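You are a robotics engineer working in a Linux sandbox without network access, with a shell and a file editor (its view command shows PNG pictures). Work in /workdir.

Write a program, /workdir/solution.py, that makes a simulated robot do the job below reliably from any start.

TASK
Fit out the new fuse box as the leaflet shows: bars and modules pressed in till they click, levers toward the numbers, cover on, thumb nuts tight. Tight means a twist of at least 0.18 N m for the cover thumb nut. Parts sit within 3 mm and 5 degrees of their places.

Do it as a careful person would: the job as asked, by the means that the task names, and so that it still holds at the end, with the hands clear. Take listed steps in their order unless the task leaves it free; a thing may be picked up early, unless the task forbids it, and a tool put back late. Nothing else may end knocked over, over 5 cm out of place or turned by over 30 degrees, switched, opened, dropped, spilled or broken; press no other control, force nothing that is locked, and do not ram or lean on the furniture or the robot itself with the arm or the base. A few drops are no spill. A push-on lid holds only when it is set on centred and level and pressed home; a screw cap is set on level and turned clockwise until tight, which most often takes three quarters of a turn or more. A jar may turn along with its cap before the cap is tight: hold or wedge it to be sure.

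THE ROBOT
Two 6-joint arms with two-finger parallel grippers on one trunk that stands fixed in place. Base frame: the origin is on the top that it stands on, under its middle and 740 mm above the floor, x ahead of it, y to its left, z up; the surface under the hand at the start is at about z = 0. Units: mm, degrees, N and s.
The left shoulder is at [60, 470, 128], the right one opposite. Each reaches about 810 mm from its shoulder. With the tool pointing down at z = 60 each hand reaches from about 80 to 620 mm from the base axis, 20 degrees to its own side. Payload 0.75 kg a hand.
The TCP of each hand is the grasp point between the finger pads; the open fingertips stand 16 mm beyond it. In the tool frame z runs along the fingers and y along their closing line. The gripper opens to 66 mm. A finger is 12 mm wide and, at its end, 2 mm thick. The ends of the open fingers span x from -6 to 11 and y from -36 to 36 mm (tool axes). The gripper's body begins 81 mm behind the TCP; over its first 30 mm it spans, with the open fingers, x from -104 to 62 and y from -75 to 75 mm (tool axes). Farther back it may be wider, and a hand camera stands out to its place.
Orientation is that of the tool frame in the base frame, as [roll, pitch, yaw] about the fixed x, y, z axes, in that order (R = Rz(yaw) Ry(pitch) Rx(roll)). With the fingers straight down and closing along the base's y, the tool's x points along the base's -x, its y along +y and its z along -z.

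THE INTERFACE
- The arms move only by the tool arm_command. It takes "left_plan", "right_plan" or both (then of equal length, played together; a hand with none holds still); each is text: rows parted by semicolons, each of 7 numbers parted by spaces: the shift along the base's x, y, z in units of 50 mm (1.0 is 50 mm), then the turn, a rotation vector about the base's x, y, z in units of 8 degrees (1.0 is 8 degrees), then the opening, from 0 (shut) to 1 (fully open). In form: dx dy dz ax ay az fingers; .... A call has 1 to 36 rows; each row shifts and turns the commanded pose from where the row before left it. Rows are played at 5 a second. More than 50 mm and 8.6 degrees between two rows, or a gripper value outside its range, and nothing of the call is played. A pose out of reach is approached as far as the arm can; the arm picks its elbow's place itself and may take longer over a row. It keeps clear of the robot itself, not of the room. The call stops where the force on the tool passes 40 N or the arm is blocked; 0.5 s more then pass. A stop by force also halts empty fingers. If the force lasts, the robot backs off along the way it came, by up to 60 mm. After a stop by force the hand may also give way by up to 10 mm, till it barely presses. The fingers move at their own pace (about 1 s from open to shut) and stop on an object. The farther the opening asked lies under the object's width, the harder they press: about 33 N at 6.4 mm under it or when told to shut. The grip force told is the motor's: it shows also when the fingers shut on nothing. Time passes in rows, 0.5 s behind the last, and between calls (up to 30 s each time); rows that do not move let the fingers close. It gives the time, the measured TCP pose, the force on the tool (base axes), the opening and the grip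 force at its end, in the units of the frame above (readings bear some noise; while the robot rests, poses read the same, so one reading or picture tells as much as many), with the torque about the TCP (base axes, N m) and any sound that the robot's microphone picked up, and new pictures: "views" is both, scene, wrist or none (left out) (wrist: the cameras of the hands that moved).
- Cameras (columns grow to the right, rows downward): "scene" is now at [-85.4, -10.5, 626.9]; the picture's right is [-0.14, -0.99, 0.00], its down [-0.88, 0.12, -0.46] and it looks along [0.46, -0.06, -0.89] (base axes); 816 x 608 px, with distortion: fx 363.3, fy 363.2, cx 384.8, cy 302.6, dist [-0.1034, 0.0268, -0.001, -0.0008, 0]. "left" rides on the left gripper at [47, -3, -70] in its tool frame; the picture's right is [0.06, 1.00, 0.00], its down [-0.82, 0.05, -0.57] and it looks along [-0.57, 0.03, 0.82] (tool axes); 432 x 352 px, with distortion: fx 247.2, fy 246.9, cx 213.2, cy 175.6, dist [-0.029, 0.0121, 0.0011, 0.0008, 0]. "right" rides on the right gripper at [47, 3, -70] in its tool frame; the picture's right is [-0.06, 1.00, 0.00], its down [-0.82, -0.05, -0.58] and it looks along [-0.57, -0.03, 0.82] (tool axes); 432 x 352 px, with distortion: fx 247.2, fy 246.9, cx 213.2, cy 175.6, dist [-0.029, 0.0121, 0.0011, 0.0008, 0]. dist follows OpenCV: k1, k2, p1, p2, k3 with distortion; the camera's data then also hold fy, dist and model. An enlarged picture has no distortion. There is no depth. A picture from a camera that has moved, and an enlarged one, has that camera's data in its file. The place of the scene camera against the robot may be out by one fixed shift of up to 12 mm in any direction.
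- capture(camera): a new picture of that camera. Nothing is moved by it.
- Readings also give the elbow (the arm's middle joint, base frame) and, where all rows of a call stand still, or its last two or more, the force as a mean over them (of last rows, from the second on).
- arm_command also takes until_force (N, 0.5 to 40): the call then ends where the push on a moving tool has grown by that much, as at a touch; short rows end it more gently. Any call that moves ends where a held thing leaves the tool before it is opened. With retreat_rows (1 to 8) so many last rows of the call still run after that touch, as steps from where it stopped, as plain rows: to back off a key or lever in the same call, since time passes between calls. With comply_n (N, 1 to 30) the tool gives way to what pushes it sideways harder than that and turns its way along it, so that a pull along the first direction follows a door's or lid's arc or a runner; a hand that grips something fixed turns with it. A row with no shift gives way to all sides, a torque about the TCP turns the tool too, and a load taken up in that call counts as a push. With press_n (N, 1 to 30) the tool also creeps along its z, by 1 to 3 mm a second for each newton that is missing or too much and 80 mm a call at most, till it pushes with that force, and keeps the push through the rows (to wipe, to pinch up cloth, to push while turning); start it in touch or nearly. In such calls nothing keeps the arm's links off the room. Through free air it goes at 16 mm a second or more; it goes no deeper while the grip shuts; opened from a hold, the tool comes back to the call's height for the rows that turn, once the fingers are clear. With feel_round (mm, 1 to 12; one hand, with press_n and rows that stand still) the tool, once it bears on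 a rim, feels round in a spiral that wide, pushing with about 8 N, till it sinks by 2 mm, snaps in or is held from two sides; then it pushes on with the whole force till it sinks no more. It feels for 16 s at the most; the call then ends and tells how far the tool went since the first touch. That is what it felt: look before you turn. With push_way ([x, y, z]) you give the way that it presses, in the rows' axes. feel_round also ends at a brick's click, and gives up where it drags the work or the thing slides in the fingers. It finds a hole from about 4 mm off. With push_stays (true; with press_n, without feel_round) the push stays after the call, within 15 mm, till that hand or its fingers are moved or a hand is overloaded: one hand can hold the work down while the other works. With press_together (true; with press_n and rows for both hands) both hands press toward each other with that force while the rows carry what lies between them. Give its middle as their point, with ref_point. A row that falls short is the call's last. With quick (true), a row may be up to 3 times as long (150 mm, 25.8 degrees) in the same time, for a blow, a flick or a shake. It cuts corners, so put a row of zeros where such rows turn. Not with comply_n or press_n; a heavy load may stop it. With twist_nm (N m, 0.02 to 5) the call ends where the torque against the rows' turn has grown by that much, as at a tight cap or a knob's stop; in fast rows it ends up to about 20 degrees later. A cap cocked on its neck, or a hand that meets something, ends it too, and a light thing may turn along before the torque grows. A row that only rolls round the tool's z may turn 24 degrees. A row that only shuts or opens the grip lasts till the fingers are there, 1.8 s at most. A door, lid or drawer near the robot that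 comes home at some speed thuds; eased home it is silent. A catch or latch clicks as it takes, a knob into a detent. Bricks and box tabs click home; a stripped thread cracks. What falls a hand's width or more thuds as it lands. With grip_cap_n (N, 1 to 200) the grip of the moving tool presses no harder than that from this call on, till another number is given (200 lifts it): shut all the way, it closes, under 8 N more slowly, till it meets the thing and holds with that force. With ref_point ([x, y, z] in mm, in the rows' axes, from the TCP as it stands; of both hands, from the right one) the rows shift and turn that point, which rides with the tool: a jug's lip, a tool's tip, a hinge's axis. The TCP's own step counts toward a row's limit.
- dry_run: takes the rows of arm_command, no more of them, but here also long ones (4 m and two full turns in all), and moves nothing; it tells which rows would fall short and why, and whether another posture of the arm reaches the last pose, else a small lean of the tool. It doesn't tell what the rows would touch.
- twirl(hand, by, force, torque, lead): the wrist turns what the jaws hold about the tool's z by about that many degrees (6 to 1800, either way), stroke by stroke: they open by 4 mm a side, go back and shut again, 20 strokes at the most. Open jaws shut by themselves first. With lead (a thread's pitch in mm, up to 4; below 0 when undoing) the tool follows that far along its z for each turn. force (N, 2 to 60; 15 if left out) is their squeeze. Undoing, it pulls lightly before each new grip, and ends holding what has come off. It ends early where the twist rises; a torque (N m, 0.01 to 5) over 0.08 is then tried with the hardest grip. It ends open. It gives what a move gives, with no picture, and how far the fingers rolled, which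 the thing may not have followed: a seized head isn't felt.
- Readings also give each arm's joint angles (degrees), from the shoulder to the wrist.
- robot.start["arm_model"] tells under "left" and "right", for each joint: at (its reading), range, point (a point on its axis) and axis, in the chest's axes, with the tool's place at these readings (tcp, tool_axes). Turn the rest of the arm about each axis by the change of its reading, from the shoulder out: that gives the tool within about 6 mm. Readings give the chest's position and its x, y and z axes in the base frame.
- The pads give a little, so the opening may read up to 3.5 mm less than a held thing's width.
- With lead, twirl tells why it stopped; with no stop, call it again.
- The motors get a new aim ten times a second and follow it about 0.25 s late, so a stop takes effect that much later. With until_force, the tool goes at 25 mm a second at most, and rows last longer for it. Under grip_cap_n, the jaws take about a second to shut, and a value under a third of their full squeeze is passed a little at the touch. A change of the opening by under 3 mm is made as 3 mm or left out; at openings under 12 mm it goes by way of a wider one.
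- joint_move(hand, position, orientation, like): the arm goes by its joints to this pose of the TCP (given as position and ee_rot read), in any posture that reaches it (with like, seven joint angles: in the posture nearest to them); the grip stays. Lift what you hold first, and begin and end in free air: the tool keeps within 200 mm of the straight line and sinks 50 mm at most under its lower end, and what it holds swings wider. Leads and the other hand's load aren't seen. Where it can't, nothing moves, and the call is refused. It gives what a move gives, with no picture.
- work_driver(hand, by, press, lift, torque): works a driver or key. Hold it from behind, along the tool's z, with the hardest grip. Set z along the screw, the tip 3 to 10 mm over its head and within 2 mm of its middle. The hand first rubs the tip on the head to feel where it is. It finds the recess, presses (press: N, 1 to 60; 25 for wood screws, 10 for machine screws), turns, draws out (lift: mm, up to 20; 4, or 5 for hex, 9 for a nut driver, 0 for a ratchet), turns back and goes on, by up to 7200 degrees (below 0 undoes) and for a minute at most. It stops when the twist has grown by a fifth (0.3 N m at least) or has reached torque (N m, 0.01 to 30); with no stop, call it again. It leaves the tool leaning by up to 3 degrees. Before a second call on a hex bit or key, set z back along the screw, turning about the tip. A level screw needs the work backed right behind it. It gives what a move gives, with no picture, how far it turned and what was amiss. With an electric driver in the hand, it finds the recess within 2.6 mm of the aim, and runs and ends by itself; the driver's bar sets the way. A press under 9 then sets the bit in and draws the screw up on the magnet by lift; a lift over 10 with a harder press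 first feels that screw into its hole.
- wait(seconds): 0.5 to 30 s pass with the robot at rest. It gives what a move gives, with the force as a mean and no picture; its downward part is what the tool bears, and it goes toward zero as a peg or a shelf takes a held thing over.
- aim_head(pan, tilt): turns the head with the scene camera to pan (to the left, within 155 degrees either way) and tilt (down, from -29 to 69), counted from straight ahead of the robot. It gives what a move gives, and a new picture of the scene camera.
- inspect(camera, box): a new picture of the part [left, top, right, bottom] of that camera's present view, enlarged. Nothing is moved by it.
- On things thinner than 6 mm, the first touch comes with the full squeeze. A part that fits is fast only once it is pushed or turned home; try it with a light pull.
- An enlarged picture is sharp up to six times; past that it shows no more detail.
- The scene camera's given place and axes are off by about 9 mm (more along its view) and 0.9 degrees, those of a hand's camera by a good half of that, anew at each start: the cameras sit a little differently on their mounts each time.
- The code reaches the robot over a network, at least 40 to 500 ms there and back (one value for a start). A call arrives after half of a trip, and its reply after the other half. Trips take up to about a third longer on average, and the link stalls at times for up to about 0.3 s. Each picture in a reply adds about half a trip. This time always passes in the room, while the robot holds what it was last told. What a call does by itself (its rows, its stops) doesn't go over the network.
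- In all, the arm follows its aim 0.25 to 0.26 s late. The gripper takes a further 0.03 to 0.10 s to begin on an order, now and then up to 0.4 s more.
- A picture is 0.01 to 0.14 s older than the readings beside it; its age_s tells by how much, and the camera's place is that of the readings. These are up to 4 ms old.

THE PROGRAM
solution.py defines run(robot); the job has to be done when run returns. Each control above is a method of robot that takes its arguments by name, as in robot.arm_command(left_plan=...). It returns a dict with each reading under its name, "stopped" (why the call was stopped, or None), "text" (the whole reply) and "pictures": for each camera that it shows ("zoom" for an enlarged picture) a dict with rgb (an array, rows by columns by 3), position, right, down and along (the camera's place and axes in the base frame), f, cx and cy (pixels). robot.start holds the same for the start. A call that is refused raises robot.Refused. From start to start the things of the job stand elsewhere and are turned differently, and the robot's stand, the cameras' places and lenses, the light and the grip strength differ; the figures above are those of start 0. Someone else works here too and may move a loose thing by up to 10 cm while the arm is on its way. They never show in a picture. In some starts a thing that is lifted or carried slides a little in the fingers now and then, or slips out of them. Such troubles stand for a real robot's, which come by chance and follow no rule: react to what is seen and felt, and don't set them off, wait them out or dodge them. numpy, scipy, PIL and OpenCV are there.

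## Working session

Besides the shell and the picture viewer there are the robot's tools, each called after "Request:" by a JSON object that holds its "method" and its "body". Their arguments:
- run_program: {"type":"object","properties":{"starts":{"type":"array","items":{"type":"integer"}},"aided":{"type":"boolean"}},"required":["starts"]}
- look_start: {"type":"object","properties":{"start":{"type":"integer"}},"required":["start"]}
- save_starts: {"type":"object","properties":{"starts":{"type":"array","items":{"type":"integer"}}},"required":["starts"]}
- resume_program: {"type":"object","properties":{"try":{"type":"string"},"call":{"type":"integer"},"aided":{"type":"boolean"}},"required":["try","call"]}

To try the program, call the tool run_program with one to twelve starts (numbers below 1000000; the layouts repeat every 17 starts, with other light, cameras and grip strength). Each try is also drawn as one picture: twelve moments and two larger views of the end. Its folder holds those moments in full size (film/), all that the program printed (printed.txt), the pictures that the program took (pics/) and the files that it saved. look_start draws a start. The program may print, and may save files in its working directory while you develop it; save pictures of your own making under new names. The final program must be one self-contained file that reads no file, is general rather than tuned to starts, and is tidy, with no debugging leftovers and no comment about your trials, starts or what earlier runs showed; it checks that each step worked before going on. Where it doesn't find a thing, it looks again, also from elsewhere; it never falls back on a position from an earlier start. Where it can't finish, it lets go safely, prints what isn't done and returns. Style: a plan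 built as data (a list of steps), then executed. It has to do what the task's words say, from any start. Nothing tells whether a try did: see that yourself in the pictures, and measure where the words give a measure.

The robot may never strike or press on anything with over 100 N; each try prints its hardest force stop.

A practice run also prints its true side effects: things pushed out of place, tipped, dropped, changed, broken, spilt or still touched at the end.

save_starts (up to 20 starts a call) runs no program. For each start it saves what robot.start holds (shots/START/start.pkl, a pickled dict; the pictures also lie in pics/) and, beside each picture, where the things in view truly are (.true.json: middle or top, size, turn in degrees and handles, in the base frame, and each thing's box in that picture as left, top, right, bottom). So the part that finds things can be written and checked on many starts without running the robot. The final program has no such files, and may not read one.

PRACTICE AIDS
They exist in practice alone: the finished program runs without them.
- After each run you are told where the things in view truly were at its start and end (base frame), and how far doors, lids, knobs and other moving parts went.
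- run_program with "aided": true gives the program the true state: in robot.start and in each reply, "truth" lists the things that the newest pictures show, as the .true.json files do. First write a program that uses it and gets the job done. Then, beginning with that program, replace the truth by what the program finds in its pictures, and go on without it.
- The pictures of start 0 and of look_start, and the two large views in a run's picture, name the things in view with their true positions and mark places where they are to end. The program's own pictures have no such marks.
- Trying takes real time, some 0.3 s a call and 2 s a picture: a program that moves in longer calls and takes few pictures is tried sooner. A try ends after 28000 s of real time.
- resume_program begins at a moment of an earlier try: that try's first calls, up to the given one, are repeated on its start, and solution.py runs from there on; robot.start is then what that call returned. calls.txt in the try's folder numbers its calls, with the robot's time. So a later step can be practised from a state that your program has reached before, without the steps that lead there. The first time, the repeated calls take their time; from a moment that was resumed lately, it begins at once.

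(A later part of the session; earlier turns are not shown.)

```bash
cd /workdir; cat src/a_geometry.py src/b_shapes.py src/c_parts.py
```

```text
"""Fits out the fuse box: terminal bars, modules, cover and thumb nuts.

The job is a list of steps (PLAN). For each step the part is found by matching its shape with the pictures, brought
to its seat by as few grips as its pose and the arms' reach allow, lined up under the hand's camera and fastened.
Lengths are in millimetres and angles in degrees.
"""
import itertools
from dataclasses import dataclass, field
from functools import cached_property, lru_cache

import cv2
import numpy as np
from scipy.optimize import least_squares
from scipy.spatial import ConvexHull
from scipy.spatial.transform import Rotation

RANDOM = np.random.default_rng(0)


class Trouble(Exception):
    """Something did not go as planned."""


# ---------------------------------------------------------------------------
# Poses: 4 x 4 matrices, or stacks of them
# ---------------------------------------------------------------------------

def pose(position=(0, 0, 0), rotation=None):
    T = np.zeros(np.shape(position)[:-1] + (4, 4)) + np.eye(4)
    T[..., :3, 3] = position
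    if rotation is not None:
        T[..., :3, :3] = rotation
    return T


def shift(x=0.0, y=0.0, z=0.0):
    return pose(np.stack(np.broadcast_arrays(x, y, z), -1))


def turn(axis, degrees):
    """A turn about axis 0, 1 or 2."""
    angle, i, j = np.radians(degrees), (axis + 1) % 3, (axis + 2) % 3
    T = np.zeros(np.shape(angle) + (4, 4)) + np.eye(4)
    T[..., i, i] = T[..., j, j] = np.cos(angle)
    T[..., j, i], T[..., i, j] = np.sin(angle), -np.sin(angle)
    return T


def inverse(T):
    return np.linalg.inv(T)


def apply(T, points):
    """The points in the outer frame; for a stack of poses, one set of points each."""
    origin = T[..., None, :3, 3] if T.ndim > 2 else T[:3, 3]
    return np.asarray(points, float) @ np.swapaxes(T[..., :3, :3], -1, -2) + origin


def from_vector(v):
    """The pose with shift v[:3] and rotation vector v[3:]."""
    v = np.asarray(v, float)
    return pose(v[..., :3], Rotation.from_rotvec(v[..., 3:], degrees=True).as_matrix())


def difference(A, B):
    """The shift and the turn, in the outer axes, that take pose B to pose A."""
    between = Rotation.from_matrix(A[..., :3, :3] @ np.swapaxes(B[..., :3, :3], -1, -2))
    return np.concatenate([A[..., :3, 3] - B[..., :3, 3], between.as_rotvec(degrees=True)], -1)


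def moved(T, v):
    """Pose T after a shift and a turn about its own origin, both in the outer axes."""
    step = from_vector(v)
    return pose(T[..., :3, 3] + step[..., :3, 3], step[..., :3, :3] @ T[..., :3, :3])


def raised(T, height):
    return shift(z=height) @ T


def size(v):
    return np.linalg.norm(v, axis=-1)


def unit(v):
    return v / (size(v)[..., None] + 1e-12)


def spreads(*sigmas, axes=None):
    """The information matrix for these standard errors of shift and turn, along the axes of a pose."""
    R = np.kron(np.eye(2), np.eye(3) if axes is None else axes[:3, :3])
    return R @ np.diag(1.0 / np.square(sigmas)) @ R.T


def evenly(shift_error, turn_error):
    return spreads(*[shift_error] * 3, *[turn_error] * 3)


def swayed(centre, T, information):
    """The covariance of the pose T when it moves with a frame at `centre`, whose pose is known that well."""
    lever = np.eye(6)
    lever[:3, 3:] = np.radians(np.cross(np.eye(3), T[:3, 3] - centre)).T
    return lever @ np.linalg.inv(information) @ lever.T


DOWN = turn(1, 180)

# ---------------------------------------------------------------------------
# Arm kinematics. Joints: waist, shoulder, elbow, forearm roll, wrist, hand roll
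# ---------------------------------------------------------------------------

SHOULDERS = {"left": np.array([60.0, 470.0, 128.0]), "right": np.array([60.0, -470.0, 128.0])}
UPPER_ARM, ELBOW_OFFSET, FOREARM, HAND_LENGTH = 300.0, 60.0, 300.0, 199.7
JOINT_LOW = np.array([-150.0, -75.0, 20.0, -115.0, 18.0, -168.0])
JOINT_HIGH = np.array([150.0, 70.0, 160.0, 115.0, 122.0, 168.0])


def joint_frames(shoulder, q):
    """Frames after each of the six joints, and the tool's."""
    q = np.moveaxis(np.asarray(q, float), -1, 0)
    steps = [pose(shoulder) @ turn(2, q[0]), turn(1, q[1]), shift(ELBOW_OFFSET, 0, UPPER_ARM) @ turn(1, q[2]),
             turn(2, q[3]), shift(z=FOREARM) @ turn(1, q[4]), turn(2, q[5]), shift(z=HAND_LENGTH)]
    return list(itertools.accumulate(steps, np.matmul))


def tool_pose(shoulder, q):
    return joint_frames(shoulder, q)[-1]


def joints_for(shoulder, T):
    """Joint angles for a tool pose, with the elbow up; not numbers where it is too far."""
    wrist = T[..., :3, 3] - HAND_LENGTH * T[..., :3, 2] - shoulder
    upper, far = np.hypot(UPPER_ARM, ELBOW_OFFSET), size(wrist)
    line = np.arctan2(size(wrist[..., :2]), wrist[..., 2])
    with np.errstate(invalid="ignore"):
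        first = line - np.arccos((upper ** 2 + far ** 2 - FOREARM ** 2) / (2 * upper * far))
        second = line + np.arccos((FOREARM ** 2 + far ** 2 - upper ** 2) / (2 * FOREARM * far))
    waist, lift = np.arctan2(wrist[..., 1], wrist[..., 0]), first - np.arctan2(ELBOW_OFFSET, UPPER_ARM)
    M = turn(1, -np.degrees(second)) @ turn(2, -np.degrees(waist)) @ T
    return np.degrees(np.stack([waist, lift, second - lift, np.arctan2(M[..., 1, 2], M[..., 0, 2]),
                                np.arccos(np.clip(M[..., 2, 2], -1, 1)), np.arctan2(M[..., 2, 1], -M[..., 2, 0])], -1))


def joint_margin(q):
    """Degrees left to the nearest limit. The wrist bends less where the gripper's back faces the forearm."""
    folded = JOINT_HIGH[4] - 0.45 * (np.abs(q[..., 5]) - 125.0) - q[..., 4]
    return np.nan_to_num(np.minimum(np.minimum(q - JOINT_LOW, JOINT_HIGH - q).min(-1), folded), nan=-1e3)


def wrist_reach(q):
    """The level distance from the shoulder to the wrist."""
    lift, forearm = np.radians(q[..., 1]), np.radians(q[..., 1] + q[..., 2])
    return UPPER_ARM * np.sin(lift) + ELBOW_OFFSET * np.cos(lift) + FOREARM * np.sin(forearm)


# ---------------------------------------------------------------------------
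# Shapes: rigid things made of convex, coloured pieces
# ---------------------------------------------------------------------------

COLOURS = {"table": (178, 140, 98), "wood": (156, 116, 79), "white": (218, 216, 211), "grey": (189, 184, 177),
           "floor": (162, 157, 153), "steel": (124, 123, 120), "copper": (140, 90, 64), "brass": (170, 130, 55),
           "dark": (54, 52, 51), "red": (196, 62, 58), "yellow": (221, 190, 77), "blue": (68, 106, 176),
           "orange": (210, 124, 60), "green": (90, 152, 79), "purple": (122, 82, 154), "slate": (160, 165, 174)}
COLOUR_NAMES = list(COLOURS)


def loft(colour, *levels):
    """A convex piece through rectangles (x0, x1, y0, y1, z)."""
    return np.array([(x, y, z) for x0, x1, y0, y1, z in levels for x in (x0, x1) for y in (y0, y1)], float), colour


def block(colour, x0, x1, y0, y1, z0, z1):
    return loft(colour, (x0, x1, y0, y1, z0), (x0, x1, y0, y1, z1))


def rod(colour, x, y, radius, z0, z1, sides=16):
    angles = np.linspace(0, 2 * np.pi, sides, endpoint=False)
    return np.array([(x + radius * np.cos(a), y + radius * np.sin(a), z) for a in angles for z in (z0, z1)]), colour


def frame(colour, x, y, outer, inner, z0, z1):
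    """Four blocks round an opening; outer and inner are half lengths and half widths."""
    (a, b), (c, d) = outer, inner
    return [block(colour, x - a, x + a, y - b, y - d, z0, z1), block(colour, x - a, x + a, y + d, y + b, z0, z1),
            block(colour, x - a, x - c, y - d, y + d, z0, z1), block(colour, x + c, x + a, y - d, y + d, z0, z1)]


class Shape:
    """Planes for ray casting, and samples of the edges and faces for matching with pictures."""

    def __init__(self, pieces, spacing=2.0):
        self.pieces, self.spacing = pieces, spacing
        self.vertices = np.vstack([vertices for vertices, _ in pieces])
        self.low, self.high = self.vertices.min(0), self.vertices.max(0)
        self.middle, self.span = (self.low + self.high) / 2, size(self.high - self.low)
        self.hulls = [ConvexHull(vertices) for vertices, _ in pieces]
        planes = [np.unique(hull.equations.round(4) + 0.0, axis=0) for hull in self.hulls]
        self.planes = np.vstack(planes).astype(np.float32)
        self.first_plane = np.cumsum([0] + [len(p) for p in planes[:-1]])
        self.plane_piece = np.repeat(np.arange(len(planes)), [len(p) for p in planes])
        self.colours = np.array([COLOUR_NAMES.index(colour) for _, colour in pieces])

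    def gaps(self, points):
        """For each point and piece, how far the point lies outside it (negative inside)."""
        heights = np.asarray(points, np.float32) @ self.planes[:, :3].T + self.planes[:, 3]
        return np.maximum.reduceat(heights, self.first_plane, axis=1)

    def piece_at(self, points):
        gaps = self.gaps(points)
        return np.where(gaps.min(1) < 0, gaps.argmin(1), -1)

    def cast(self, origin, rays):
        """Where rays first meet the shape, in ray lengths (inf for a miss), and on which plane."""
        rays = np.asarray(rays, np.float32)
        depth, plane = np.full(len(rays), np.inf), np.zeros(len(rays), int)
        with np.errstate(divide="ignore", invalid="ignore"):
            ends = (np.array([self.low, self.high])[:, None] - origin) / rays
        near = np.flatnonzero(np.maximum(ends.min(0).max(1), 0) <= ends.max(0).min(1) + 1e-4)
        if len(near):
            rate = self.planes[:, :3] @ rays[near].T
            rate[np.abs(rate) < 1e-6] = 1e-6
            reach = -(self.planes[:, :3] @ np.float32(origin) + self.planes[:, 3])[:, None] / rate
            inward, outward = np.where(rate < 0, reach, np.float32(0)), np.where(rate > 0, reach, np.float32(np.inf))
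            spans = list(zip(self.first_plane, [*self.first_plane[1:], len(self.planes)]))
            enter = np.array([inward[a:b].max(0) for a, b in spans])
            enter[enter >= np.array([outward[a:b].min(0) for a, b in spans])] = np.inf
            depth[near] = enter.min(0)
            plane[near] = np.where(self.plane_piece[:, None] == enter.argmin(0), inward, -1).argmax(0)
        return depth, plane

    def sees(self, eye, points):
        """Which points on the shape are in sight from the eye."""
        return self.cast(eye, points - eye)[0] > 1.0 - 0.8 / size(points - eye)

    @cached_property
    def cloud(self):
        """Points all over the surface, for telling how near the shape comes to other things."""
        spacing = max(self.spacing, self.span / 22)
        points = [self.vertices]
        for hull in self.hulls:
            for a, b, c in hull.points[hull.simplices]:
                count = int(max(size(b - a), size(c - a), size(c - b)) / spacing * 1.5) + 1
                points.append([a + (i * (b - a) + j * (c - a)) / count for i in range(count + 1) for j in range(count + 1 - i)])
        points = np.vstack(points)
        return points[np.unique(np.floor(points / spacing), axis=0, return_index=True)[1]]

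    @cached_property
    def edges(self):
        """Points on the edges, their directions and the normals of the two faces that meet there."""
        rows = []
        for index, hull in enumerate(self.hulls):
            for a, b in zip(np.repeat(np.arange(len(hull.neighbors)), 3), hull.neighbors.ravel()):
                if a < b and size(hull.equations[a] - hull.equations[b]) > 1e-3:
                    start, end = hull.points[np.intersect1d(hull.simplices[a], hull.simplices[b])]
                    count = max(1, round(size(end - start) / self.spacing))
                    rows += [(index, *start + (end - start) * (k + 0.5) / count, *unit(end - start),
                              *hull.equations[a, :3], *hull.equations[b, :3]) for k in range(count)]
        piece, points, ways, first, second = np.split(np.array(rows), [1, 4, 7, 10], axis=1)
        cosine = np.sum(first * second, 1, keepdims=True)
        over_first = self.piece_at(points + 0.3 * unit(first * cosine - second) + 0.05 * first)
        over_second = self.piece_at(points + 0.3 * unit(second * cosine - first) + 0.05 * second)
        other = np.maximum(over_first, over_second)
        seam = (other >= 0) & (self.colours[other] == self.colours[piece[:, 0].astype(int)])
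        keep = ((over_first < 0) | (over_second < 0)) & ~seam
        return points[keep], ways[keep], np.stack([first, second], 1)[keep]

    def edges_seen(self, eye, index):
        """Which of these edge samples show as an outline or a crease from the eye."""
        points, normals = self.edges[0][index], self.edges[2][index]
        facing = np.einsum("nij,nj->ni", normals, eye - points)
        sharp = np.sum(normals[:, 0] * normals[:, 1], 1) < 0.9
        seen = (facing.max(1) > 0) & ((facing.min(1) <= 0) | sharp)
        seen[seen] = self.sees(eye, points[seen])
        return seen

    @cached_property
    def sketch(self):
        """What shows of the shape from each of many directions."""
        heights, angles = np.linspace(-0.99, 0.99, 120), np.arange(120) * np.pi * (3 - np.sqrt(5))
        directions = np.c_[np.sqrt(1 - heights ** 2)[:, None] * np.c_[np.cos(angles), np.sin(angles)], heights]
        points, ways, _ = self.edges
        sides = []
        for eye in self.middle + max(3 * self.span, 600) * directions:
            rays = RANDOM.uniform(self.low, self.high, (500, 3)) - eye
            depth, plane = self.cast(eye, rays)
            hit = np.flatnonzero(np.isfinite(depth))
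            colours = self.colours[self.plane_piece[plane]]
            share = np.bincount(colours[hit])[colours[hit]] ** -0.5
            faces = RANDOM.choice(hit, 60, p=share / share.sum())
            edges = np.arange(len(points))[::1 + len(points) // 400]
            edges = edges[self.edges_seen(eye, edges)]
            across = unit(np.cross(ways[edges], points[edges] - eye)) * (4 + self.span / 80)
            beside = np.vstack([points[edges] + across, points[edges] - across])
            beside = beside[np.isinf(self.cast(eye, beside - eye)[0])]
            edges = edges[np.linspace(0, len(edges) - 1, 70).astype(int)]
            sides.append((eye + rays[faces] * depth[faces, None], colours[faces], points[edges], ways[edges],
                          beside[np.linspace(0, len(beside) - 1, 30).astype(int)]))
        return Sketch(directions, *map(np.array, zip(*sides)))


@dataclass
class Sketch:
    """For each direction: points on the faces, points on the edges, and points just outside the outline."""
    directions: np.ndarray
    face_points: np.ndarray
    face_colours: np.ndarray
    edge_points: np.ndarray
    edge_ways: np.ndarray
    halo_points: np.ndarray


# ---------------------------------------------------------------------------
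# The things of the job. The base's x runs along the rail toward slot 10, its y away from the numbers
# ---------------------------------------------------------------------------

SIDES = (-1, 1)
SLOT_PITCH, STUD_X, STUD_Y, HOLDER_X, HOLDER_Y = 18.0, 98.0, -60.0, 46.0, 61.6
FLOOR, RAIL_TOP, BLADE_TOP, HOLDER_FLOOR, HOLDER_TOP, POST_TOP, STUD_TOP = 23.3, 29.0, 32.8, 30.0, 41.0, 71.2, 81.0
FINGER_END = np.array([3.4, 0.0, 16.0])


def base_pieces():
    pieces = [block("wood", -135, 135, -98, 98, 0, 18), block("floor", -114.3, 114.3, -79.2, 79.2, 18, FLOOR),
              *frame("white", 0, 0, (116.9, 81.8), (114.3, 79.2), 18, 38.6),
              block("steel", -100.5, 100.5, -17, 17, FLOOR, RAIL_TOP)]
    pieces += [block("copper", x - 0.5, x + 0.5, 24, 34.8, FLOOR, BLADE_TOP) for x in (np.arange(10) - 4.5) * SLOT_PITCH]
    for side in SIDES:
        x = side * HOLDER_X
        pieces += [block("white", x - 38.2, x + 38.2, HOLDER_Y - 10.7, HOLDER_Y + 10.7, FLOOR, HOLDER_FLOOR),
                   *frame("white", x, HOLDER_Y, (38.2, 10.7), (35.5, 8.0), HOLDER_FLOOR, HOLDER_TOP),
                   rod("white", side * 104, 60, 6, FLOOR, POST_TOP), rod("white", side * STUD_X, STUD_Y, 7, FLOOR, POST_TOP),
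                   rod("brass", side * STUD_X, STUD_Y, 2.9, POST_TOP, STUD_TOP, 12)]
    return pieces


def module_pieces(slots, nose, lever=None):
    """A body on two feet, one of them slit for the blades; on top the nose with its lever and label."""
    w = slots * SLOT_PITCH / 2 - 0.4
    pieces = [block("grey", -w, w, -40.5, 40.5, 10, 44), block(nose, -w, w, -22.5, 22.5, 44, 65.6),
              loft("grey", (0.8 - w, w - 0.8, -40.5, -19.5, 0), (-w, w, -40.5, -17.9, 2.2), (-w, w, -40.5, -17.9, 10))]
    blades = (np.arange(slots) - (slots - 1) / 2) * SLOT_PITCH
    pieces += [loft("grey", (a + 0.8, b - 0.8, 19.5, 40.5, 0), (a, b, 17.9, 40.5, 2.2), (a, b, 17.9, 40.5, 10))
               for a, b in zip([-w, *blades + 1.1], [*blades - 1.1, w])]
    if lever:
        pieces += [loft(lever, (1.9 - w, w - 1.9, -18, -7.6, 65.6), (1.9 - w, w - 1.9, -18, -13, 74)),
                   block("white", 1.4 - w, w - 1.4, 3, 19.1, 65.6, 66.3)]
    return pieces


def bar_pieces(colour):
    return [loft(colour, (-34, 34, -6, 6, 0), (-35, 35, -7, 7, 1.6), (-35, 35, -7, 7, 18)),
            block("brass", -31, 31, -4, 4, 18, 22.8), *(rod("grey", x, 0, 2.4, 22.8, 24.4, 6) for x in np.arange(-3, 4) * 8.5)]


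def cover_pieces():
    return [*frame("white", 0, 0, (121, 86), (118, 83), 0, 41), *frame("white", 0, 0, (121, 86), (91, 23.5), 41, 44),
            block("slate", -45, 45, -59.7, -44, 44, 61.2),
            *(rod("dark", side * STUD_X, STUD_Y, 4, 44, 44.2, 12) for side in SIDES)]


def finger_pieces(opening, padding=0.0, whole=False):
    levels = ((-1.6, 8.4, 0.0, 1.5, 16), (-14.8, 16.2, 3.6, 18.4, -22))
    if whole:
        levels = (levels[0], (-22, 24, 4.0, 28.0, -42), (-22, 24, 4.0, 30.0, -62))
    return [loft("dark", *((x0 - padding, x1 + padding, side * (opening / 2 + inner - padding),
                            side * (opening / 2 + outer + padding), z + padding) for x0, x1, inner, outer, z in levels))
            for side in SIDES]


@lru_cache(maxsize=None)
def fingers(opening):
    """The fingers as they hide things from the hand's camera."""
    return Shape(finger_pieces(opening, 1.5, True))


GRIPPER_BODY = Shape([block("dark", -32, 30, -77, 77, -102, -78), block("dark", -107, -32, -26, 26, -135, -88),
                      block("dark", 30, 64, -14, 14, -94, -66), block("dark", -40, 38, -32, 32, -225, -102)], 15)


@dataclass(eq=False)
class Grip:
    """A way to hold a part: the tool's pose in the part's frame."""
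    T: np.ndarray
    width: float
    opening: float
    cost: float = 0.0
    seat_cost: float = np.inf


def grips(end, way, width, opening, **notes):
    """The two grips that bring the fingers' ends to a point, with the tool turned by `way` from straight down."""
    return [Grip(pose(end) @ way @ DOWN @ turn(2, flip) @ pose(-FINGER_END), width, opening, **notes) for flip in (0, 180)]


def module_grips(slots):
    """By the ends of the nose: from above, and slanting from either side."""
    found = []
    for lean in (0, 15, -15, 30, -30, 45, -45, 60, -60, 75, -75, 90, -90):
        sine = np.sin(np.radians(lean))
        end = (-sine * (4.0 if slots == 1 else 1.0), 0, 50.0 + 2.5 * abs(sine) + max(0.0, abs(lean) - 55) / 6)
        found += grips(end, turn(1, lean), 45, 59, seat_cost={0: 0, 15: 8}.get(lean, np.inf))
    return found


def bar_grips():
    """Across the body when it stands; across body and brass when it lies; by the brass's ends to stand it up."""
    found = []
    for lean in (0, 18, -18, 35, -35):
        low = 5.0 * abs(np.sin(np.radians(lean)))
        found += grips((0, 0, 11.5 + low), turn(1, lean), 14, 26, seat_cost={0: 0, 18: 8}.get(abs(lean), np.inf))
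        for side in SIDES:
            found += grips((0, side * (3.5 - low), 11.5), turn(0, side * 90) @ turn(1, lean), 23, 36)
    for side, lean in itertools.product(SIDES, (30, 38, 46, 54, 62)):
        sine, cosine = np.sin(np.radians(lean)), np.cos(np.radians(lean))
        found += grips((0, side * (4.5 - 5.0 * cosine), 18.6 + 5.0 * sine), turn(0, side * lean) @ turn(2, 90), 62, 66)
    return found


def nut_grips():
    """With the nut's axis through the tool's; from above to screw it on, slanting to fetch it from afar."""
    return [Grip(shift(z=5.0 + abs(lean) / 12) @ turn(2, yaw) @ turn(1, lean) @ DOWN @ shift(z=-FINGER_END[2]), 26, 40,
                 seat_cost=np.inf if lean else 0) for yaw in range(0, 360, 30) for lean in (0, 20, -20, 35, -35)]


def cover_grips():
    return [grip for lean in (0, 15, -15, 30, -30)
            for grip in grips((0, -52, 46.0 + abs(lean) / 12), turn(1, lean), 16, 30, seat_cost=abs(lean) / 5)]


@dataclass(eq=False)
class Kind:
    """A shape, the colour that gives it away, the ways it can rest and be held, and the turns that change nothing."""
    shape: Shape
    colour: str
    sides: tuple = (np.eye(4),)
    grips: list = field(default_factory=list)
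    symmetries: tuple = (0,)
    swing: float = 180.0

    @cached_property
    def rests(self):
        """Its poses on the table, with its middle over the origin."""
        turned = [apply(side, self.shape.vertices) for side in self.sides]
        return np.array([pose(-np.r_[(v.min(0) + v.max(0))[:2] / 2, v[:, 2].min()]) @ side
                         for v, side in zip(turned, self.sides)])

    def rest_of(self, T):
        return self.rests[np.argmax(self.rests[:, 2, :3] @ T[2, :3])]

    def levelled(self, T):
        """The nearest pose in which it rests on the table."""
        between, middle = T @ inverse(self.rest_of(T)), apply(T, self.shape.middle)
        level = turn(2, np.degrees(np.arctan2(between[1, 0] - between[0, 1], between[0, 0] + between[1, 1]))) @ self.rest_of(T)
        return shift(*(middle - apply(level, self.shape.middle))[:2]) @ level

    def lookalikes(self, T):
        """The ways in which it could rest in the same place and direction."""
        return [T @ inverse(self.rest_of(T)) @ turn(2, yaw) @ rest for rest in self.rests for yaw in (0, 180)]


def module(slots, nose, lever=None):
    sides = (np.eye(4), turn(1, -90), turn(1, 90))
    return Kind(Shape(module_pieces(slots, nose, lever), 1.5), nose, sides, module_grips(slots))


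def bar(colour):
    return Kind(Shape(bar_pieces(colour), 1.2), colour, (np.eye(4), turn(0, 90)), bar_grips(), (0, 180))


BASE = Kind(Shape(base_pieces(), 2.5), "steel")
LEAFLET_STEPS = Shape([block("white", -half, half, -212, 212, 0, 275 - 2.7 * half) for half in np.arange(7, 100, 5)])
LEAFLET = Kind(Shape([loft("white", (-96.5, 96.5, -210, 210, 0), (-1.5, 1.5, -210, 210, 265))], 6), "white", swing=10.0)
COVER = Kind(Shape(cover_pieces(), 2.5), "slate", grips=cover_grips())
NUT = Kind(Shape([rod("dark", 0, 0, 12.7, 5.8, 17, 24), rod("dark", 0, 0, 7, 0, 5.8)], 1.2), "dark", grips=nut_grips(),
           symmetries=tuple(range(0, 360, 30)))


@dataclass(eq=False)
class Step:
    """One part of the leaflet: its seat on the base, and how it is fastened there."""
    name: str
    kind: Kind
    seat: np.ndarray
    fastening: str

    @property
    def lift(self):
        """How high over its seat the part passes over the others."""
        return {"bar": 55, "module": 82, "cover": 80, "nut": 35}[self.fastening]

    @property
    def clear(self):
        """How high over its seat it is lined up."""
        return {"bar": 19, "module": 18, "cover": 34, "nut": 17}[self.fastening]


def slot(first, last=None):
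    return shift(((first + (last or first)) / 2 - 5.5) * SLOT_PITCH, 0, FLOOR)


PLAN = [
    Step("neutral bar", bar("blue"), shift(-HOLDER_X, HOLDER_Y, HOLDER_FLOOR), "bar"),
    Step("earth bar", bar("green"), shift(HOLDER_X, HOLDER_Y, HOLDER_FLOOR), "bar"),
    Step("main switch", module(2, "red", "dark"), slot(1, 2), "module"),
    Step("earth leakage switch", module(2, "dark", "white"), slot(3, 4), "module"),
    Step("yellow breaker", module(1, "yellow", "dark"), slot(5), "module"),
    Step("blue breaker", module(1, "blue", "dark"), slot(6), "module"),
    Step("orange breaker", module(1, "orange", "dark"), slot(7), "module"),
    Step("green breaker", module(1, "green", "dark"), slot(8), "module"),
    Step("purple breaker", module(1, "purple", "dark"), slot(9), "module"),
    Step("blank module", module(1, "white"), slot(10), "module"),
    Step("cover", COVER, shift(0, 0, POST_TOP - 41), "cover"),
    Step("first thumb nut", NUT, shift(-STUD_X, STUD_Y, POST_TOP + 3), "nut"),
    Step("second thumb nut", NUT, shift(STUD_X, STUD_Y, POST_TOP + 3), "nut"),
]
```

```bash
cd /workdir; cat src/d_vision.py src/e_arm.py
```

```text
# ---------------------------------------------------------------------------
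# Pictures
# ---------------------------------------------------------------------------

def camera_pose(picture):
    axes = np.column_stack([picture["right"], picture["down"], picture["along"]])
    return pose(picture["position"], Rotation.from_matrix(axes).as_matrix())


def tone_of(rgb):
    """Colours on a scale on which a change of light is only a shift."""
    return np.log(np.asarray(rgb, np.float32) + 40.0)


PALETTE = np.array(list(COLOURS.values()), float)


@lru_cache(maxsize=None)
def colour_table(colour):
    """For each cell of the colour cube, how much it looks like a colour in light, in shade or under glare."""
    own, wooden = PALETTE[colour], COLOUR_NAMES[colour] in ("table", "wood")
    looks = [own * light * (1 + warm * (1 - light) * np.array([0.25, 0, -0.35]))
             for light in (0.5, 0.62, 0.75, 0.88, 1.0 if np.ptp(own) < 50 else 0.38) for warm in (0, 1)]
    looks += [own + glare * (250 - own) for glare in np.linspace(0, 0.2 if own.max() < 60 else 0.4, 5)]
    looks += [np.minimum(own * light, 250) for light in (1.15, 1.3)]
    cells = tone_of(np.stack(np.meshgrid(*[np.arange(43) * 6 + 3] * 3, indexing="ij"), -1))
    vivid = 0.0 if wooden else np.ptp(tone_of(own))
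    weights = np.array([[1, 1, 1], [1, 0, -1], [-1, 2, -1]]).T / (0.36, 0.07 + 0.06 * vivid, 0.06 + 0.08 * vivid)
    far = np.min([np.sum(((cells - tone_of(look)) @ weights) ** 2, -1) for look in looks], 0)
    return np.float32(1.0 / (1.0 + (far / 4.0) ** 3))


def sample(image, pixels):
    """Interpolated values of an image at an (n, m, 2) array of pixels; zero outside it."""
    return cv2.remap(image, pixels.astype(np.float32), None, cv2.INTER_LINEAR)


class View:
    """An undistorted picture, with the best guess of where its camera was.

    `things` are always pairs of a shape and its pose."""

    def __init__(self, picture, T=None):
        self.rgb = np.ascontiguousarray(picture["rgb"])
        self.height, self.width = self.rgb.shape[:2]
        self.f, self.centre = picture["f"], np.array([picture["cx"], picture["cy"]])
        self.T = camera_pose(picture) if T is None else T
        self.tone = cv2.GaussianBlur(tone_of(self.rgb), (0, 0), 0.8)
        self.colour_cells = tuple(np.moveaxis(cv2.GaussianBlur(self.rgb, (0, 0), 0.7) // 6, -1, 0))
        self.maps = {}

    @property
    def eye(self):
        return self.T[:3, 3]

    def project(self, points):
        local = (points - self.eye) @ self.T[:3, :3]
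        return self.centre + self.f * local[..., :2] / np.maximum(local[..., 2:], 1.0)

    def rays(self, pixels):
        flat = (np.asarray(pixels, float) - self.centre) / self.f
        return np.concatenate([flat, np.ones(flat.shape[:-1] + (1,))], -1) @ self.T[:3, :3].T

    def on_plane(self, pixels, height):
        rays = self.rays(pixels)
        return self.eye + rays * ((height - self.eye[2]) / np.minimum(rays[..., 2], -1e-3))[..., None]

    def shows(self, pixels, border=3):
        return np.all((pixels > border) & (pixels < np.array([self.width, self.height]) - 1 - border), -1)

    def scale(self, point):
        """Pixels to the millimetre at a point."""
        return self.f / size(point - self.eye)

    def hidden(self, points, things):
        behind = np.zeros(len(points), bool)
        for shape, T in things:
            behind |= ~shape.sees(apply(inverse(T), self.eye), apply(inverse(T), points))
        return behind

    def render(self, pixels, things):
        """For each pixel the thing that it should show (-1 for the table), its colour and its shading."""
        rays, nearest = self.rays(pixels), np.full(len(pixels), np.inf)
        which, colours, shade = np.full(len(pixels), -1), np.zeros(len(pixels), int), np.ones(len(pixels))
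        for index, (shape, T) in enumerate(things):
            depth, plane = shape.cast(apply(inverse(T), self.eye), rays @ T[:3, :3])
            front = depth < nearest
            which[front], nearest[front] = index, depth[front]
            colours[front] = shape.colours[shape.plane_piece[plane[front]]]
            shade[front] = 0.68 + 0.32 * (shape.planes[plane[front], :3] @ T[2, :3])
        return which, colours, shade

    def silhouette(self, things, grow=0):
        mask = np.zeros((self.height, self.width), np.uint8)
        for shape, T in things:
            for vertices, _ in shape.pieces:
                corners = np.clip(self.project(apply(T, vertices)), -1e4, 1e4).round().astype(np.int32)
                cv2.fillConvexPoly(mask, cv2.convexHull(corners), 1)
        return cv2.dilate(mask, np.ones((2 * grow + 1,) * 2, np.uint8)) > 0

    def likeness(self, colour):
        """How much each pixel looks like a colour, from 0 to 1."""
        if colour not in self.maps:
            self.maps[colour] = colour_table(colour)[self.colour_cells]
        return self.maps[colour]

    @cached_property
    def ground(self):
        """1 where the bare table shows: smooth patches, of which a good part has its colour."""
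        x, y = self.slopes(0.5)
        warmth = self.tone[..., 0] - self.tone[..., 2]
        smooth = np.sum(x * x + y * y, -1) < 0.045 ** 2
        smooth &= (self.likeness(0) > 0.3) | ((self.tone.min(-1) > tone_of(150)) & (warmth > -0.04))
        count, patches = cv2.connectedComponents(cv2.erode(np.uint8(smooth), np.ones((2, 2), np.uint8)), connectivity=4)
        areas = np.bincount(patches.ravel(), minlength=count)
        wooden = np.bincount(patches.ravel(), ((self.likeness(0) > 0.5) & (warmth > 0.27)).ravel(), count)
        bare = (wooden > 0.25 * areas) & (areas > 25) & (np.arange(count) > 0)
        return cv2.dilate(np.float32(bare[patches]), np.ones((3, 3), np.uint8))

    def slopes(self, blur):
        if ("slopes", blur) not in self.maps:
            smooth = cv2.GaussianBlur(self.tone, (0, 0), blur)
            self.maps["slopes", blur] = cv2.Sobel(smooth, -1, 1, 0) / 8, cv2.Sobel(smooth, -1, 0, 1) / 8
        return self.maps["slopes", blur]

    def ridges(self, blur):
        """The strength of the edges times the cosine and sine of twice their direction, spread by `blur` pixels."""
        if ("ridges", blur) not in self.maps:
            x, y = self.slopes(0.3)
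            xx, yy, xy = np.sum(x * x, -1), np.sum(y * y, -1), np.sum(x * y, -1)
            double = np.dstack([yy - xx, -2 * xy]) / (xx + yy + 0.03 ** 2)[..., None]
            double = cv2.GaussianBlur(double, (0, 0), blur) * max(1.0, 0.7 * blur)
            self.maps["ridges", blur] = double / np.maximum(size(double), 1.0)[..., None]
        return self.maps["ridges", blur]


# ---------------------------------------------------------------------------
# Fitting a shape to pictures by its edges
# ---------------------------------------------------------------------------

def agreement(step, expected, faint):
    """How much a step in tone looks like an edge with the expected step, from 0 to 1."""
    squared = np.sum(step * step, -1)
    lean = np.sum(step * expected, -1) / np.sqrt(squared + 1e-8) - 0.35 * size(expected)
    return squared / (squared + faint ** 2) * np.clip(0.55 + lean / 0.15, 0, 1)


class Outline:
    """The edges of a thing that a view should show, and the step in tone across each."""

    def __init__(self, view, shape, T, others=(), most=500):
        points, ways, _ = shape.edges
        index = np.flatnonzero(view.shows(view.project(apply(T, points))))
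        index = index[::1 + len(index) // (3 * most)]
        index = index[shape.edges_seen(apply(inverse(T), view.eye), index)]
        index = index[~view.hidden(apply(T, points[index]), others)]
        self.view, self.local, self.ways = view, points[index], ways[index]
        self.place(T)
        sides = np.vstack([self.pixels + 0.7 * self.normals, self.pixels - 0.7 * self.normals])
        _, colours, shade = view.render(sides, [(shape, T), *others])
        self.steps = np.subtract(*tone_of(PALETTE[colours] * shade[:, None]).reshape(2, -1, 3))
        self.offsets = self.strengths = None

    def place(self, T):
        points = apply(T, self.local)
        self.pixels = self.view.project(points)
        self.along = unit(self.view.project(points + self.ways @ T[:3, :3].T * 0.2) - self.pixels)
        self.normals = self.along[:, ::-1] * (1, -1)

    def search(self, T, reach):
        """Finds the candidate edges within `reach` pixels across each sample."""
        self.place(T)
        steps = np.arange(-reach - 2, reach + 2.01, 0.5)
        line = self.pixels[:, None] + steps[:, None] * self.normals[:, None]
        corner = (self.view.width - 1, self.view.height - 1)
        profile = sum(sample(self.view.tone, np.clip(line + side * self.along[:, None], 0, corner)) for side in (-1.5, 0, 1.5))
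        change = (profile[:, 2:] - profile[:, :-2]) / 3
        slope = size(change)
        before, here, after = slope[:, :-4], slope[:, 2:-2], slope[:, 4:]
        peak = (here >= slope[:, 1:-3]) & (here > slope[:, 3:-1])
        self.offsets = steps[3:-3] + np.clip((after - before) / (2 * (2 * here - before - after) + 1e-6), -0.5, 0.5)
        self.strengths = peak * agreement(change[:, 2:-2], self.steps[:, None], 0.04)

    def match(self, T, spread):
        """Distances to the most likely edges, their weights, and the rates by a small move of the thing."""
        points = apply(T, self.local)
        distance = self.offsets - np.sum((self.view.project(points) - self.pixels) * self.normals, 1)[:, None]
        weight = self.strengths * np.exp(-0.5 * (distance / spread) ** 2)
        best = (np.arange(len(points)), weight.argmax(1))
        local = (points - self.view.eye) @ self.view.T[:3, :3]
        rate = np.c_[self.normals, -np.sum(self.normals * local[:, :2], 1) / local[:, 2]] * self.view.f / local[:, 2:]
        rate = rate @ self.view.T[:3, :3].T
        return distance[best], weight[best], np.c_[rate, np.radians(np.cross(points - T[:3, 3], rate))]


@dataclass
class Fit:
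    """A fitted pose, how well it is known, and the share of its edges that were found."""
    T: np.ndarray
    information: np.ndarray
    quality: float
    view: View = None


def fit_edges(view, shape, T, prior, others=(), reaches=(8, 4, 2), expected=None):
    """Moves the shape from T till its edges meet the view's. `prior` weighs the pose `expected` (T unless given)."""
    expected = T if expected is None else expected
    fit = Fit(T, np.zeros((6, 6)), 0.0)
    for stage, reach in enumerate(reaches):
        if stage % 2 == 0:
            outline = Outline(view, shape, T, others)
        if len(outline.local) < 12:
            break
        outline.search(T, reach)
        for spread in np.geomspace(reach / 1.5, max(reach / 4, 0.8), 4):
            distance, weight, rate = outline.match(T, spread)
            scaled = weight / (0.3 * spread ** 2) / max(1.0, len(weight) / 80.0)
            information = rate.T @ (rate * scaled[:, None])
            pull = rate.T @ (scaled * distance) + prior @ difference(expected, T)
            T = moved(T, np.linalg.solve(information + prior, pull))
            fit = Fit(T, information, float(weight.mean()), view)
    return fit


def hunt(view, shape, T, prior, others=()):
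    """The pose near T, within the prior's spread, whose edges agree best with the view; by a narrowing search."""
    outline = Outline(view, shape, T, others, 110)
    if len(outline.local) < 12:
        return T
    normals = outline.normals[None, :, :, None].astype(np.float32)
    factor = np.linalg.cholesky(np.linalg.inv(prior))
    pixels = np.sqrt(np.mean(np.sum(np.square(outline_rates(outline, T) @ factor), 1)))
    blurs = [blur for blur in (6.0, 4.5, 3.0) if blur < pixels / 2] + [2.4, 1.8, 1.4, 1.0, 1.0]
    moves = RANDOM.standard_normal((int(np.clip(100 * pixels, 500, 3000)), 6)) @ factor.T
    for blur in blurs:
        slopes, seen = view.slopes(blur), view.project(apply(moved(T, moves), outline.local))
        change = sample(slopes[0], seen) * normals[:, :, 0] + sample(slopes[1], seen) * normals[:, :, 1]
        score = agreement(change, outline.steps, 0.07 / blur).mean(1) - 0.002 * np.sum(moves @ prior * moves, 1)
        best = moves[np.argsort(-score)[:16]]
        moves = np.vstack([best, np.repeat(best, 20, 0) + RANDOM.standard_normal((320, 16)) / 8 @ (best - best.mean(0))])
    return moved(T, best[0])


def outline_rates(outline, T):
    outline.search(T, 1)
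    return outline.match(T, 1.0)[2]


def balanced(shares, amounts):
    """A mean of the colours' shares that is low where one colour is missing, even a rare one."""
    weights = np.sqrt(amounts) + 1e-6
    return np.exp(np.sum(weights * np.log(shares + 0.1), 0) / weights.sum(0)) - 0.1


def colour_match(view, shape, T, others=()):
    """How far the thing's pixels have its colours."""
    corners = view.project(apply(T, shape.vertices))
    pixels = RANDOM.uniform(corners.min(0), corners.max(0), (1500, 2))
    pixels = pixels[view.shows(pixels)]
    which, colours, _ = view.render(pixels, [(shape, T), *others])
    found, amounts = np.unique(colours[which == 0], return_counts=True)
    shares = [sample(view.likeness(colour), pixels[None, (which == 0) & (colours == colour)]).mean() for colour in found]
    return float(balanced(np.array(shares), amounts)) if shares else 0.0


def sight(view, shape, T, prior, others=(), tries=1):
    """Finds the shape near T. Further tries start from the best so far."""
    best = Fit(T, np.zeros((6, 6)), -1.0)
    for attempt in range(tries):
        fit = fit_edges(view, shape, hunt(view, shape, best.T, prior * (1, 3)[attempt % 2], others), prior, others, (4, 2, 2), T)
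        best = max(best, fit, key=lambda fit: fit.quality)
    return best


# ---------------------------------------------------------------------------
# Searching a picture for a thing that rests on the table
# ---------------------------------------------------------------------------

TABLE_LOW, TABLE_HIGH = np.array([-40.0, -1000.0]), np.array([700.0, 1000.0])


def resemblance(view, shape, poses, allowed, blur, with_edges=True):
    """How well the shape matches the colours and edges of the allowed pixels at each of many poses."""
    def mean(values, pixels, among=True):
        usable = sample(allowed, pixels) * among
        amount = np.sum(0.25 * among + 0.75 * usable, 1)
        return np.sum(values * usable, 1) / (amount + 1e-6), amount

    sketch = shape.sketch
    eyes = apply(inverse(poses), view.eye[None])[:, 0]
    side = np.argmax(unit(eyes - shape.middle) @ sketch.directions.T, 1)
    faces, halo = (view.project(apply(poses, points[side])) for points in (sketch.face_points, sketch.halo_points))
    solid = 1 - 0.85 * sample(view.ground, faces)
    shares = [mean(sample(view.likeness(colour), faces) * (1 if COLOUR_NAMES[colour] == "wood" else solid), faces,
                   sketch.face_colours[side] == colour) for colour in np.unique(shape.colours)]
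    score = balanced(*np.swapaxes(shares, 0, 1)) * (0.3 + 0.7 * np.sqrt(mean(sample(view.ground, halo), halo)[0]))
    if not with_edges:
        return score
    pixels = view.project(apply(poses, sketch.edge_points[side]))
    x, y = np.moveaxis(unit(view.project(apply(poses, (sketch.edge_points + sketch.edge_ways)[side])) - pixels), -1, 0)
    ridges = sample(view.ridges(blur), pixels)
    return score * (0.25 + mean(np.maximum(ridges[..., 0] * (x * x - y * y) + ridges[..., 1] * 2 * x * y, -0.2), pixels)[0])


def guesses(view, kind, allowed, effort):
    """Random poses on the table that put the thing's telling colour on pixels of that colour."""
    colour, sketch = COLOUR_NAMES.index(kind.colour), kind.shape.sketch
    rows, columns = np.nonzero(view.likeness(colour) * allowed * (1 - view.ground) > 0.3)
    pixels = np.c_[columns, rows]
    ground = view.on_plane(pixels, kind.shape.high[2] / 2)[:, :2]
    pixels = pixels[np.all((ground > TABLE_LOW) & (ground < TABLE_HIGH), 1)]
    if not len(pixels):
        return np.zeros((0, 4, 4))
    count = effort * min(9000, 600 + 8 * len(pixels))
    poses = turn(2, RANDOM.uniform(-kind.swing, kind.swing, count)) @ kind.rests[RANDOM.integers(len(kind.rests), size=count)]
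    own = sketch.face_points[sketch.face_colours == colour]
    points = apply(poses, own[RANDOM.integers(len(own), size=count), None])[:, 0]
    return pose(view.on_plane(pixels[RANDOM.integers(len(pixels), size=count)], points[:, 2]) - points) @ poses


def distinct(kind, poses, scores, count, apart):
    """The best poses, leaving out those that differ from a better one by less than `apart` of the thing's size."""
    marks = apply(poses, np.array([kind.shape.low, kind.shape.high, kind.shape.middle]))
    marks = marks[:, 2 * (len(kind.symmetries) > 2):].reshape(len(poses), -1)
    scores, chosen = scores.copy(), []
    while len(chosen) < count and scores.max() > -1:
        chosen.append(scores.argmax())
        scores[size(marks - marks[chosen[-1]]) < apart * kind.shape.span] = -1
    return poses[chosen]


def search(view, kind, taken, effort=1):
    """The most likely poses of a thing on the table, best first, where none of the things taken hides it."""
    shape, allowed = kind.shape, np.float32(~view.silhouette(taken))
    poses = guesses(view, kind, allowed, effort)
    if not len(poses):
        return poses
    blur = max(1.0, round(shape.span * view.scale(poses[:, :3, 3].mean(0)) / 40))
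    poses = poses[np.argsort(-resemblance(view, shape, poses, allowed, blur, False))[:3000 * effort]]
    poses = distinct(kind, poses, resemblance(view, shape, poses, allowed, blur), 80 * effort, 0.2)
    for step, survivors in ((0.06, 60), (0.05, 40), (0.035, 28), (0.025, 18), (0.015, 12), (0.01, 4)):
        x, y, yaw = RANDOM.standard_normal((3, len(poses), 16)) * step * (np.arange(16) > 0)
        middles = pose(apply(poses, shape.middle[None]))
        tried = middles @ shift(x * shape.span * 0.7, y * shape.span * 0.7) @ turn(2, yaw * min(kind.swing, 150))
        tried = tried @ inverse(middles) @ poses[:, None]
        scores = resemblance(view, shape, tried.reshape(-1, 4, 4), allowed, blur if step > 0.02 else max(1.0, blur / 2))
        scores = scores.reshape(-1, 16)
        poses = distinct(kind, tried[np.arange(len(poses)), scores.argmax(1)], scores.max(1), survivors * effort, 0.15)
    return poses


# ---------------------------------------------------------------------------
# An arm: its soft joints, the errors of its readings and its camera
# ---------------------------------------------------------------------------

FULL_OPENING, ROW_SHIFT, ROW_TURN, MOST_ROWS = 66.0, 45.0, 8.2, 36
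TUCKED = np.array([0.0, -15.0, 80.0, 0.0, 105.0, 0.0])
STIFFNESS = np.array([3.0, 6.0, 5.0, 2.0, 2.0, 1.0])  # N m per degree
RUN_UP = np.array([0.12, 0.3, 0.4, 0.25, 0.3, 0.25])


def friction(q):
    """How far each joint trails its aim."""
    return np.array([0.11, 0.0016 * wrist_reach(q), 0.39, 0.17, 0.19, 0.15])


def sag(q):
    """How far each joint hangs beyond its aim."""
    return np.array([0, 0.0023 * wrist_reach(q), 0.5 * np.sin(np.radians(q[1] + q[2])), 0, 0, 0])


def steps_between(a, b, step=ROW_SHIFT, angle=ROW_TURN):
    """Evenly spaced poses after a, up to b."""
    change = difference(b, a)
    count = int(np.ceil(max(size(change[:3]) / step, size(change[3:]) / angle, 1e-6)))
    return moved(a, np.arange(1, count + 1)[:, None] / count * change)


def joint_steps(shoulder, corners, step=36.0, angle=7.2):
    """Joint angles along straight lines between the corners, evenly spaced in the tool's motion."""
    fine = np.vstack([np.linspace(a, b, 24, endpoint=False) for a, b in zip(corners, corners[1:])] + [corners[-1]])
    poses = tool_pose(shoulder, fine)
    change = difference(poses[1:], poses[:-1])
    effort = np.r_[0, np.cumsum(np.maximum(size(change[:, :3]) / step, size(change[:, 3:]) / angle) + 1e-6)]
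    marks = np.linspace(0, effort[-1], int(np.ceil(effort[-1])) + 1)[1:]
    return np.column_stack([np.interp(marks, effort, joint) for joint in fine.T])


class Arm:
    """Poses and joint angles are the true ones, as far as they are known, unless they are called `read`."""

    def __init__(self, robot, hand):
        self.robot, self.hand, self.reply = robot, hand, robot.start
        self.side = 1 if hand == "left" else -1
        self.read_mount = inverse(self.read_pose) @ camera_pose(robot.start["pictures"][hand])
        self.offsets, self.shoulder, self.mount = np.zeros(6), SHOULDERS[hand], self.read_mount
        self.opening, self.lead = FULL_OPENING, np.zeros(6)
        self.load = None

    @property
    def read_pose(self):
        rotation = Rotation.from_euler("xyz", self.reply[self.hand + "_ee_rot"], degrees=True)
        return pose(self.reply[self.hand + "_position"], rotation.as_matrix())

    @property
    def joints(self):
        return joints_for(SHOULDERS[self.hand], self.read_pose) + self.offsets

    @property
    def tool(self):
        return tool_pose(self.shoulder, self.joints)

    @property
    def width(self):
        return self.reply[self.hand + "_gripper_width"]

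    def take(self, reply):
        """Keeps the readings. After a stop the aim is the measured pose."""
        self.reply = reply
        if reply["stopped"]:
            self.lead = sag(self.joints)
        return reply

    def aim(self, q, lead):
        return tool_pose(SHOULDERS[self.hand], q - self.offsets + lead - sag(q))

    def rows(self, aims):
        """Rows from the present aim through others."""
        corners = [self.aim(self.joints, self.lead), *aims]
        poses = np.vstack([corners[:1]] + [steps_between(a, b) for a, b in zip(corners, corners[1:])])
        return self.still(len(poses) - 1) + np.c_[difference(poses[1:], poses[:-1]) / (50, 50, 50, 8, 8, 8), np.zeros(len(poses) - 1)]

    def still(self, count):
        return np.tile([0, 0, 0, 0, 0, 0, self.opening / FULL_OPENING], (count, 1))

    def play(self, rows, **options):
        for first in range(0, len(rows), MOST_ROWS):
            plan = {self.hand + "_plan": as_text(rows[first:first + MOST_ROWS])}
            if self.take(self.robot.arm_command(**plan, **options))["stopped"]:
                break
        return self.reply

    def follow(self, path, rest=1, touching=False):
        """Goes through a list of joint angles. Each joint's aim leads it by as much as friction holds it back."""
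        if joint_margin(path).min() < -8:
            raise Trouble("the place is out of reach")
        last, lead, aims = self.joints, self.lead, []
        for q in path:
            moving = np.abs(q - last) > 0.06
            lead, last = np.where(moving, np.sign(q - last) * friction(q), lead), np.where(moving, q, last)
            aims.append(self.aim(last, lead))
        if not self.play(np.vstack([self.rows(aims), self.still(rest)]))["stopped"]:
            self.lead = lead + (last - self.joints) * touching
        elif not touching:
            raise Trouble(f"the {self.hand} arm was stopped ({self.reply['stopped']})")
        return self.reply

    def glide(self, *poses, step=25.0, **options):
        """Goes in straight lines through the poses."""
        corners = [self.tool, *poses]
        line = np.vstack([steps_between(a, b, step, 6.0) for a, b in zip(corners, corners[1:])])
        return self.follow(joints_for(self.shoulder, line), **options)

    def nudge(self, T):
        """Makes a small move. Each joint takes a run-up, so that it ends as it does on the way down."""
        q, lower = joints_for(self.shoulder, raised(T, np.array([0.0, -15.0])))
        ways = np.sign(np.where(np.abs(lower - q) > 0.06, lower - q, self.lead + 1e-6))
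        self.follow(np.array([q - ways * RUN_UP, q - ways * RUN_UP, q]), 2)

    def reach(self, T, within=1.0):
        """Goes straight to a pose nearby, till the fingers' ends are that near it."""
        for _ in range(3):
            off = apply(self.tool, FINGER_END) - apply(T, FINGER_END)
            if size(off * (1, 1, 0.6)) < within and size(difference(T, self.tool)[3:]) < 0.8:
                break
            self.glide(T, rest=2, step=15) if size(off) > 7 else self.nudge(T)

    def press(self, point, force):
        """Bears straight down at a point for a moment and eases off again; tells whether something clicked."""
        q = self.joints
        frames = joint_frames(self.shoulder, q)
        torques = [T[:3, axis] @ np.cross(point - T[:3, 3], (0, 0, -force)) / 1000 for T, axis in zip(frames, (2, 1, 1, 2, 1, 2))]
        full = np.sign(torques) * friction(q) * (0, 1, 1, 0, 0, 0) + torques / STIFFNESS
        leads = [self.lead + share * (full - self.lead) for share in (0.25, 0.5, 0.75, 1, 1, 1, 1)] + [full / 2, 0 * full, 0 * full]
        if not self.play(self.rows([self.aim(q, lead) for lead in leads]))["stopped"]:
            self.lead = q - self.joints
        return self.clicked

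    @property
    def clicked(self):
        return any(line.startswith("heard") and ("snap" in line or "click" in line) for line in self.reply["text"].splitlines())

    def set_opening(self, opening, **options):
        self.opening = min(opening, FULL_OPENING)
        return self.play(self.still(2), **options)

    def look(self):
        """A view from the hand's camera, and the joint angles read with it."""
        height, width = self.robot.start["pictures"][self.hand]["rgb"].shape[:2]
        picture = self.robot.inspect(camera=self.hand, box=[0, 0, width, height])["pictures"]["zoom"]
        read = joints_for(SHOULDERS[self.hand], camera_pose(picture) @ inverse(self.read_mount))
        return View(picture, tool_pose(self.shoulder, read + self.offsets) @ self.mount), read


def as_text(rows):
    return ";".join(" ".join(f"{value:.5f}" for value in row) for row in rows)
```

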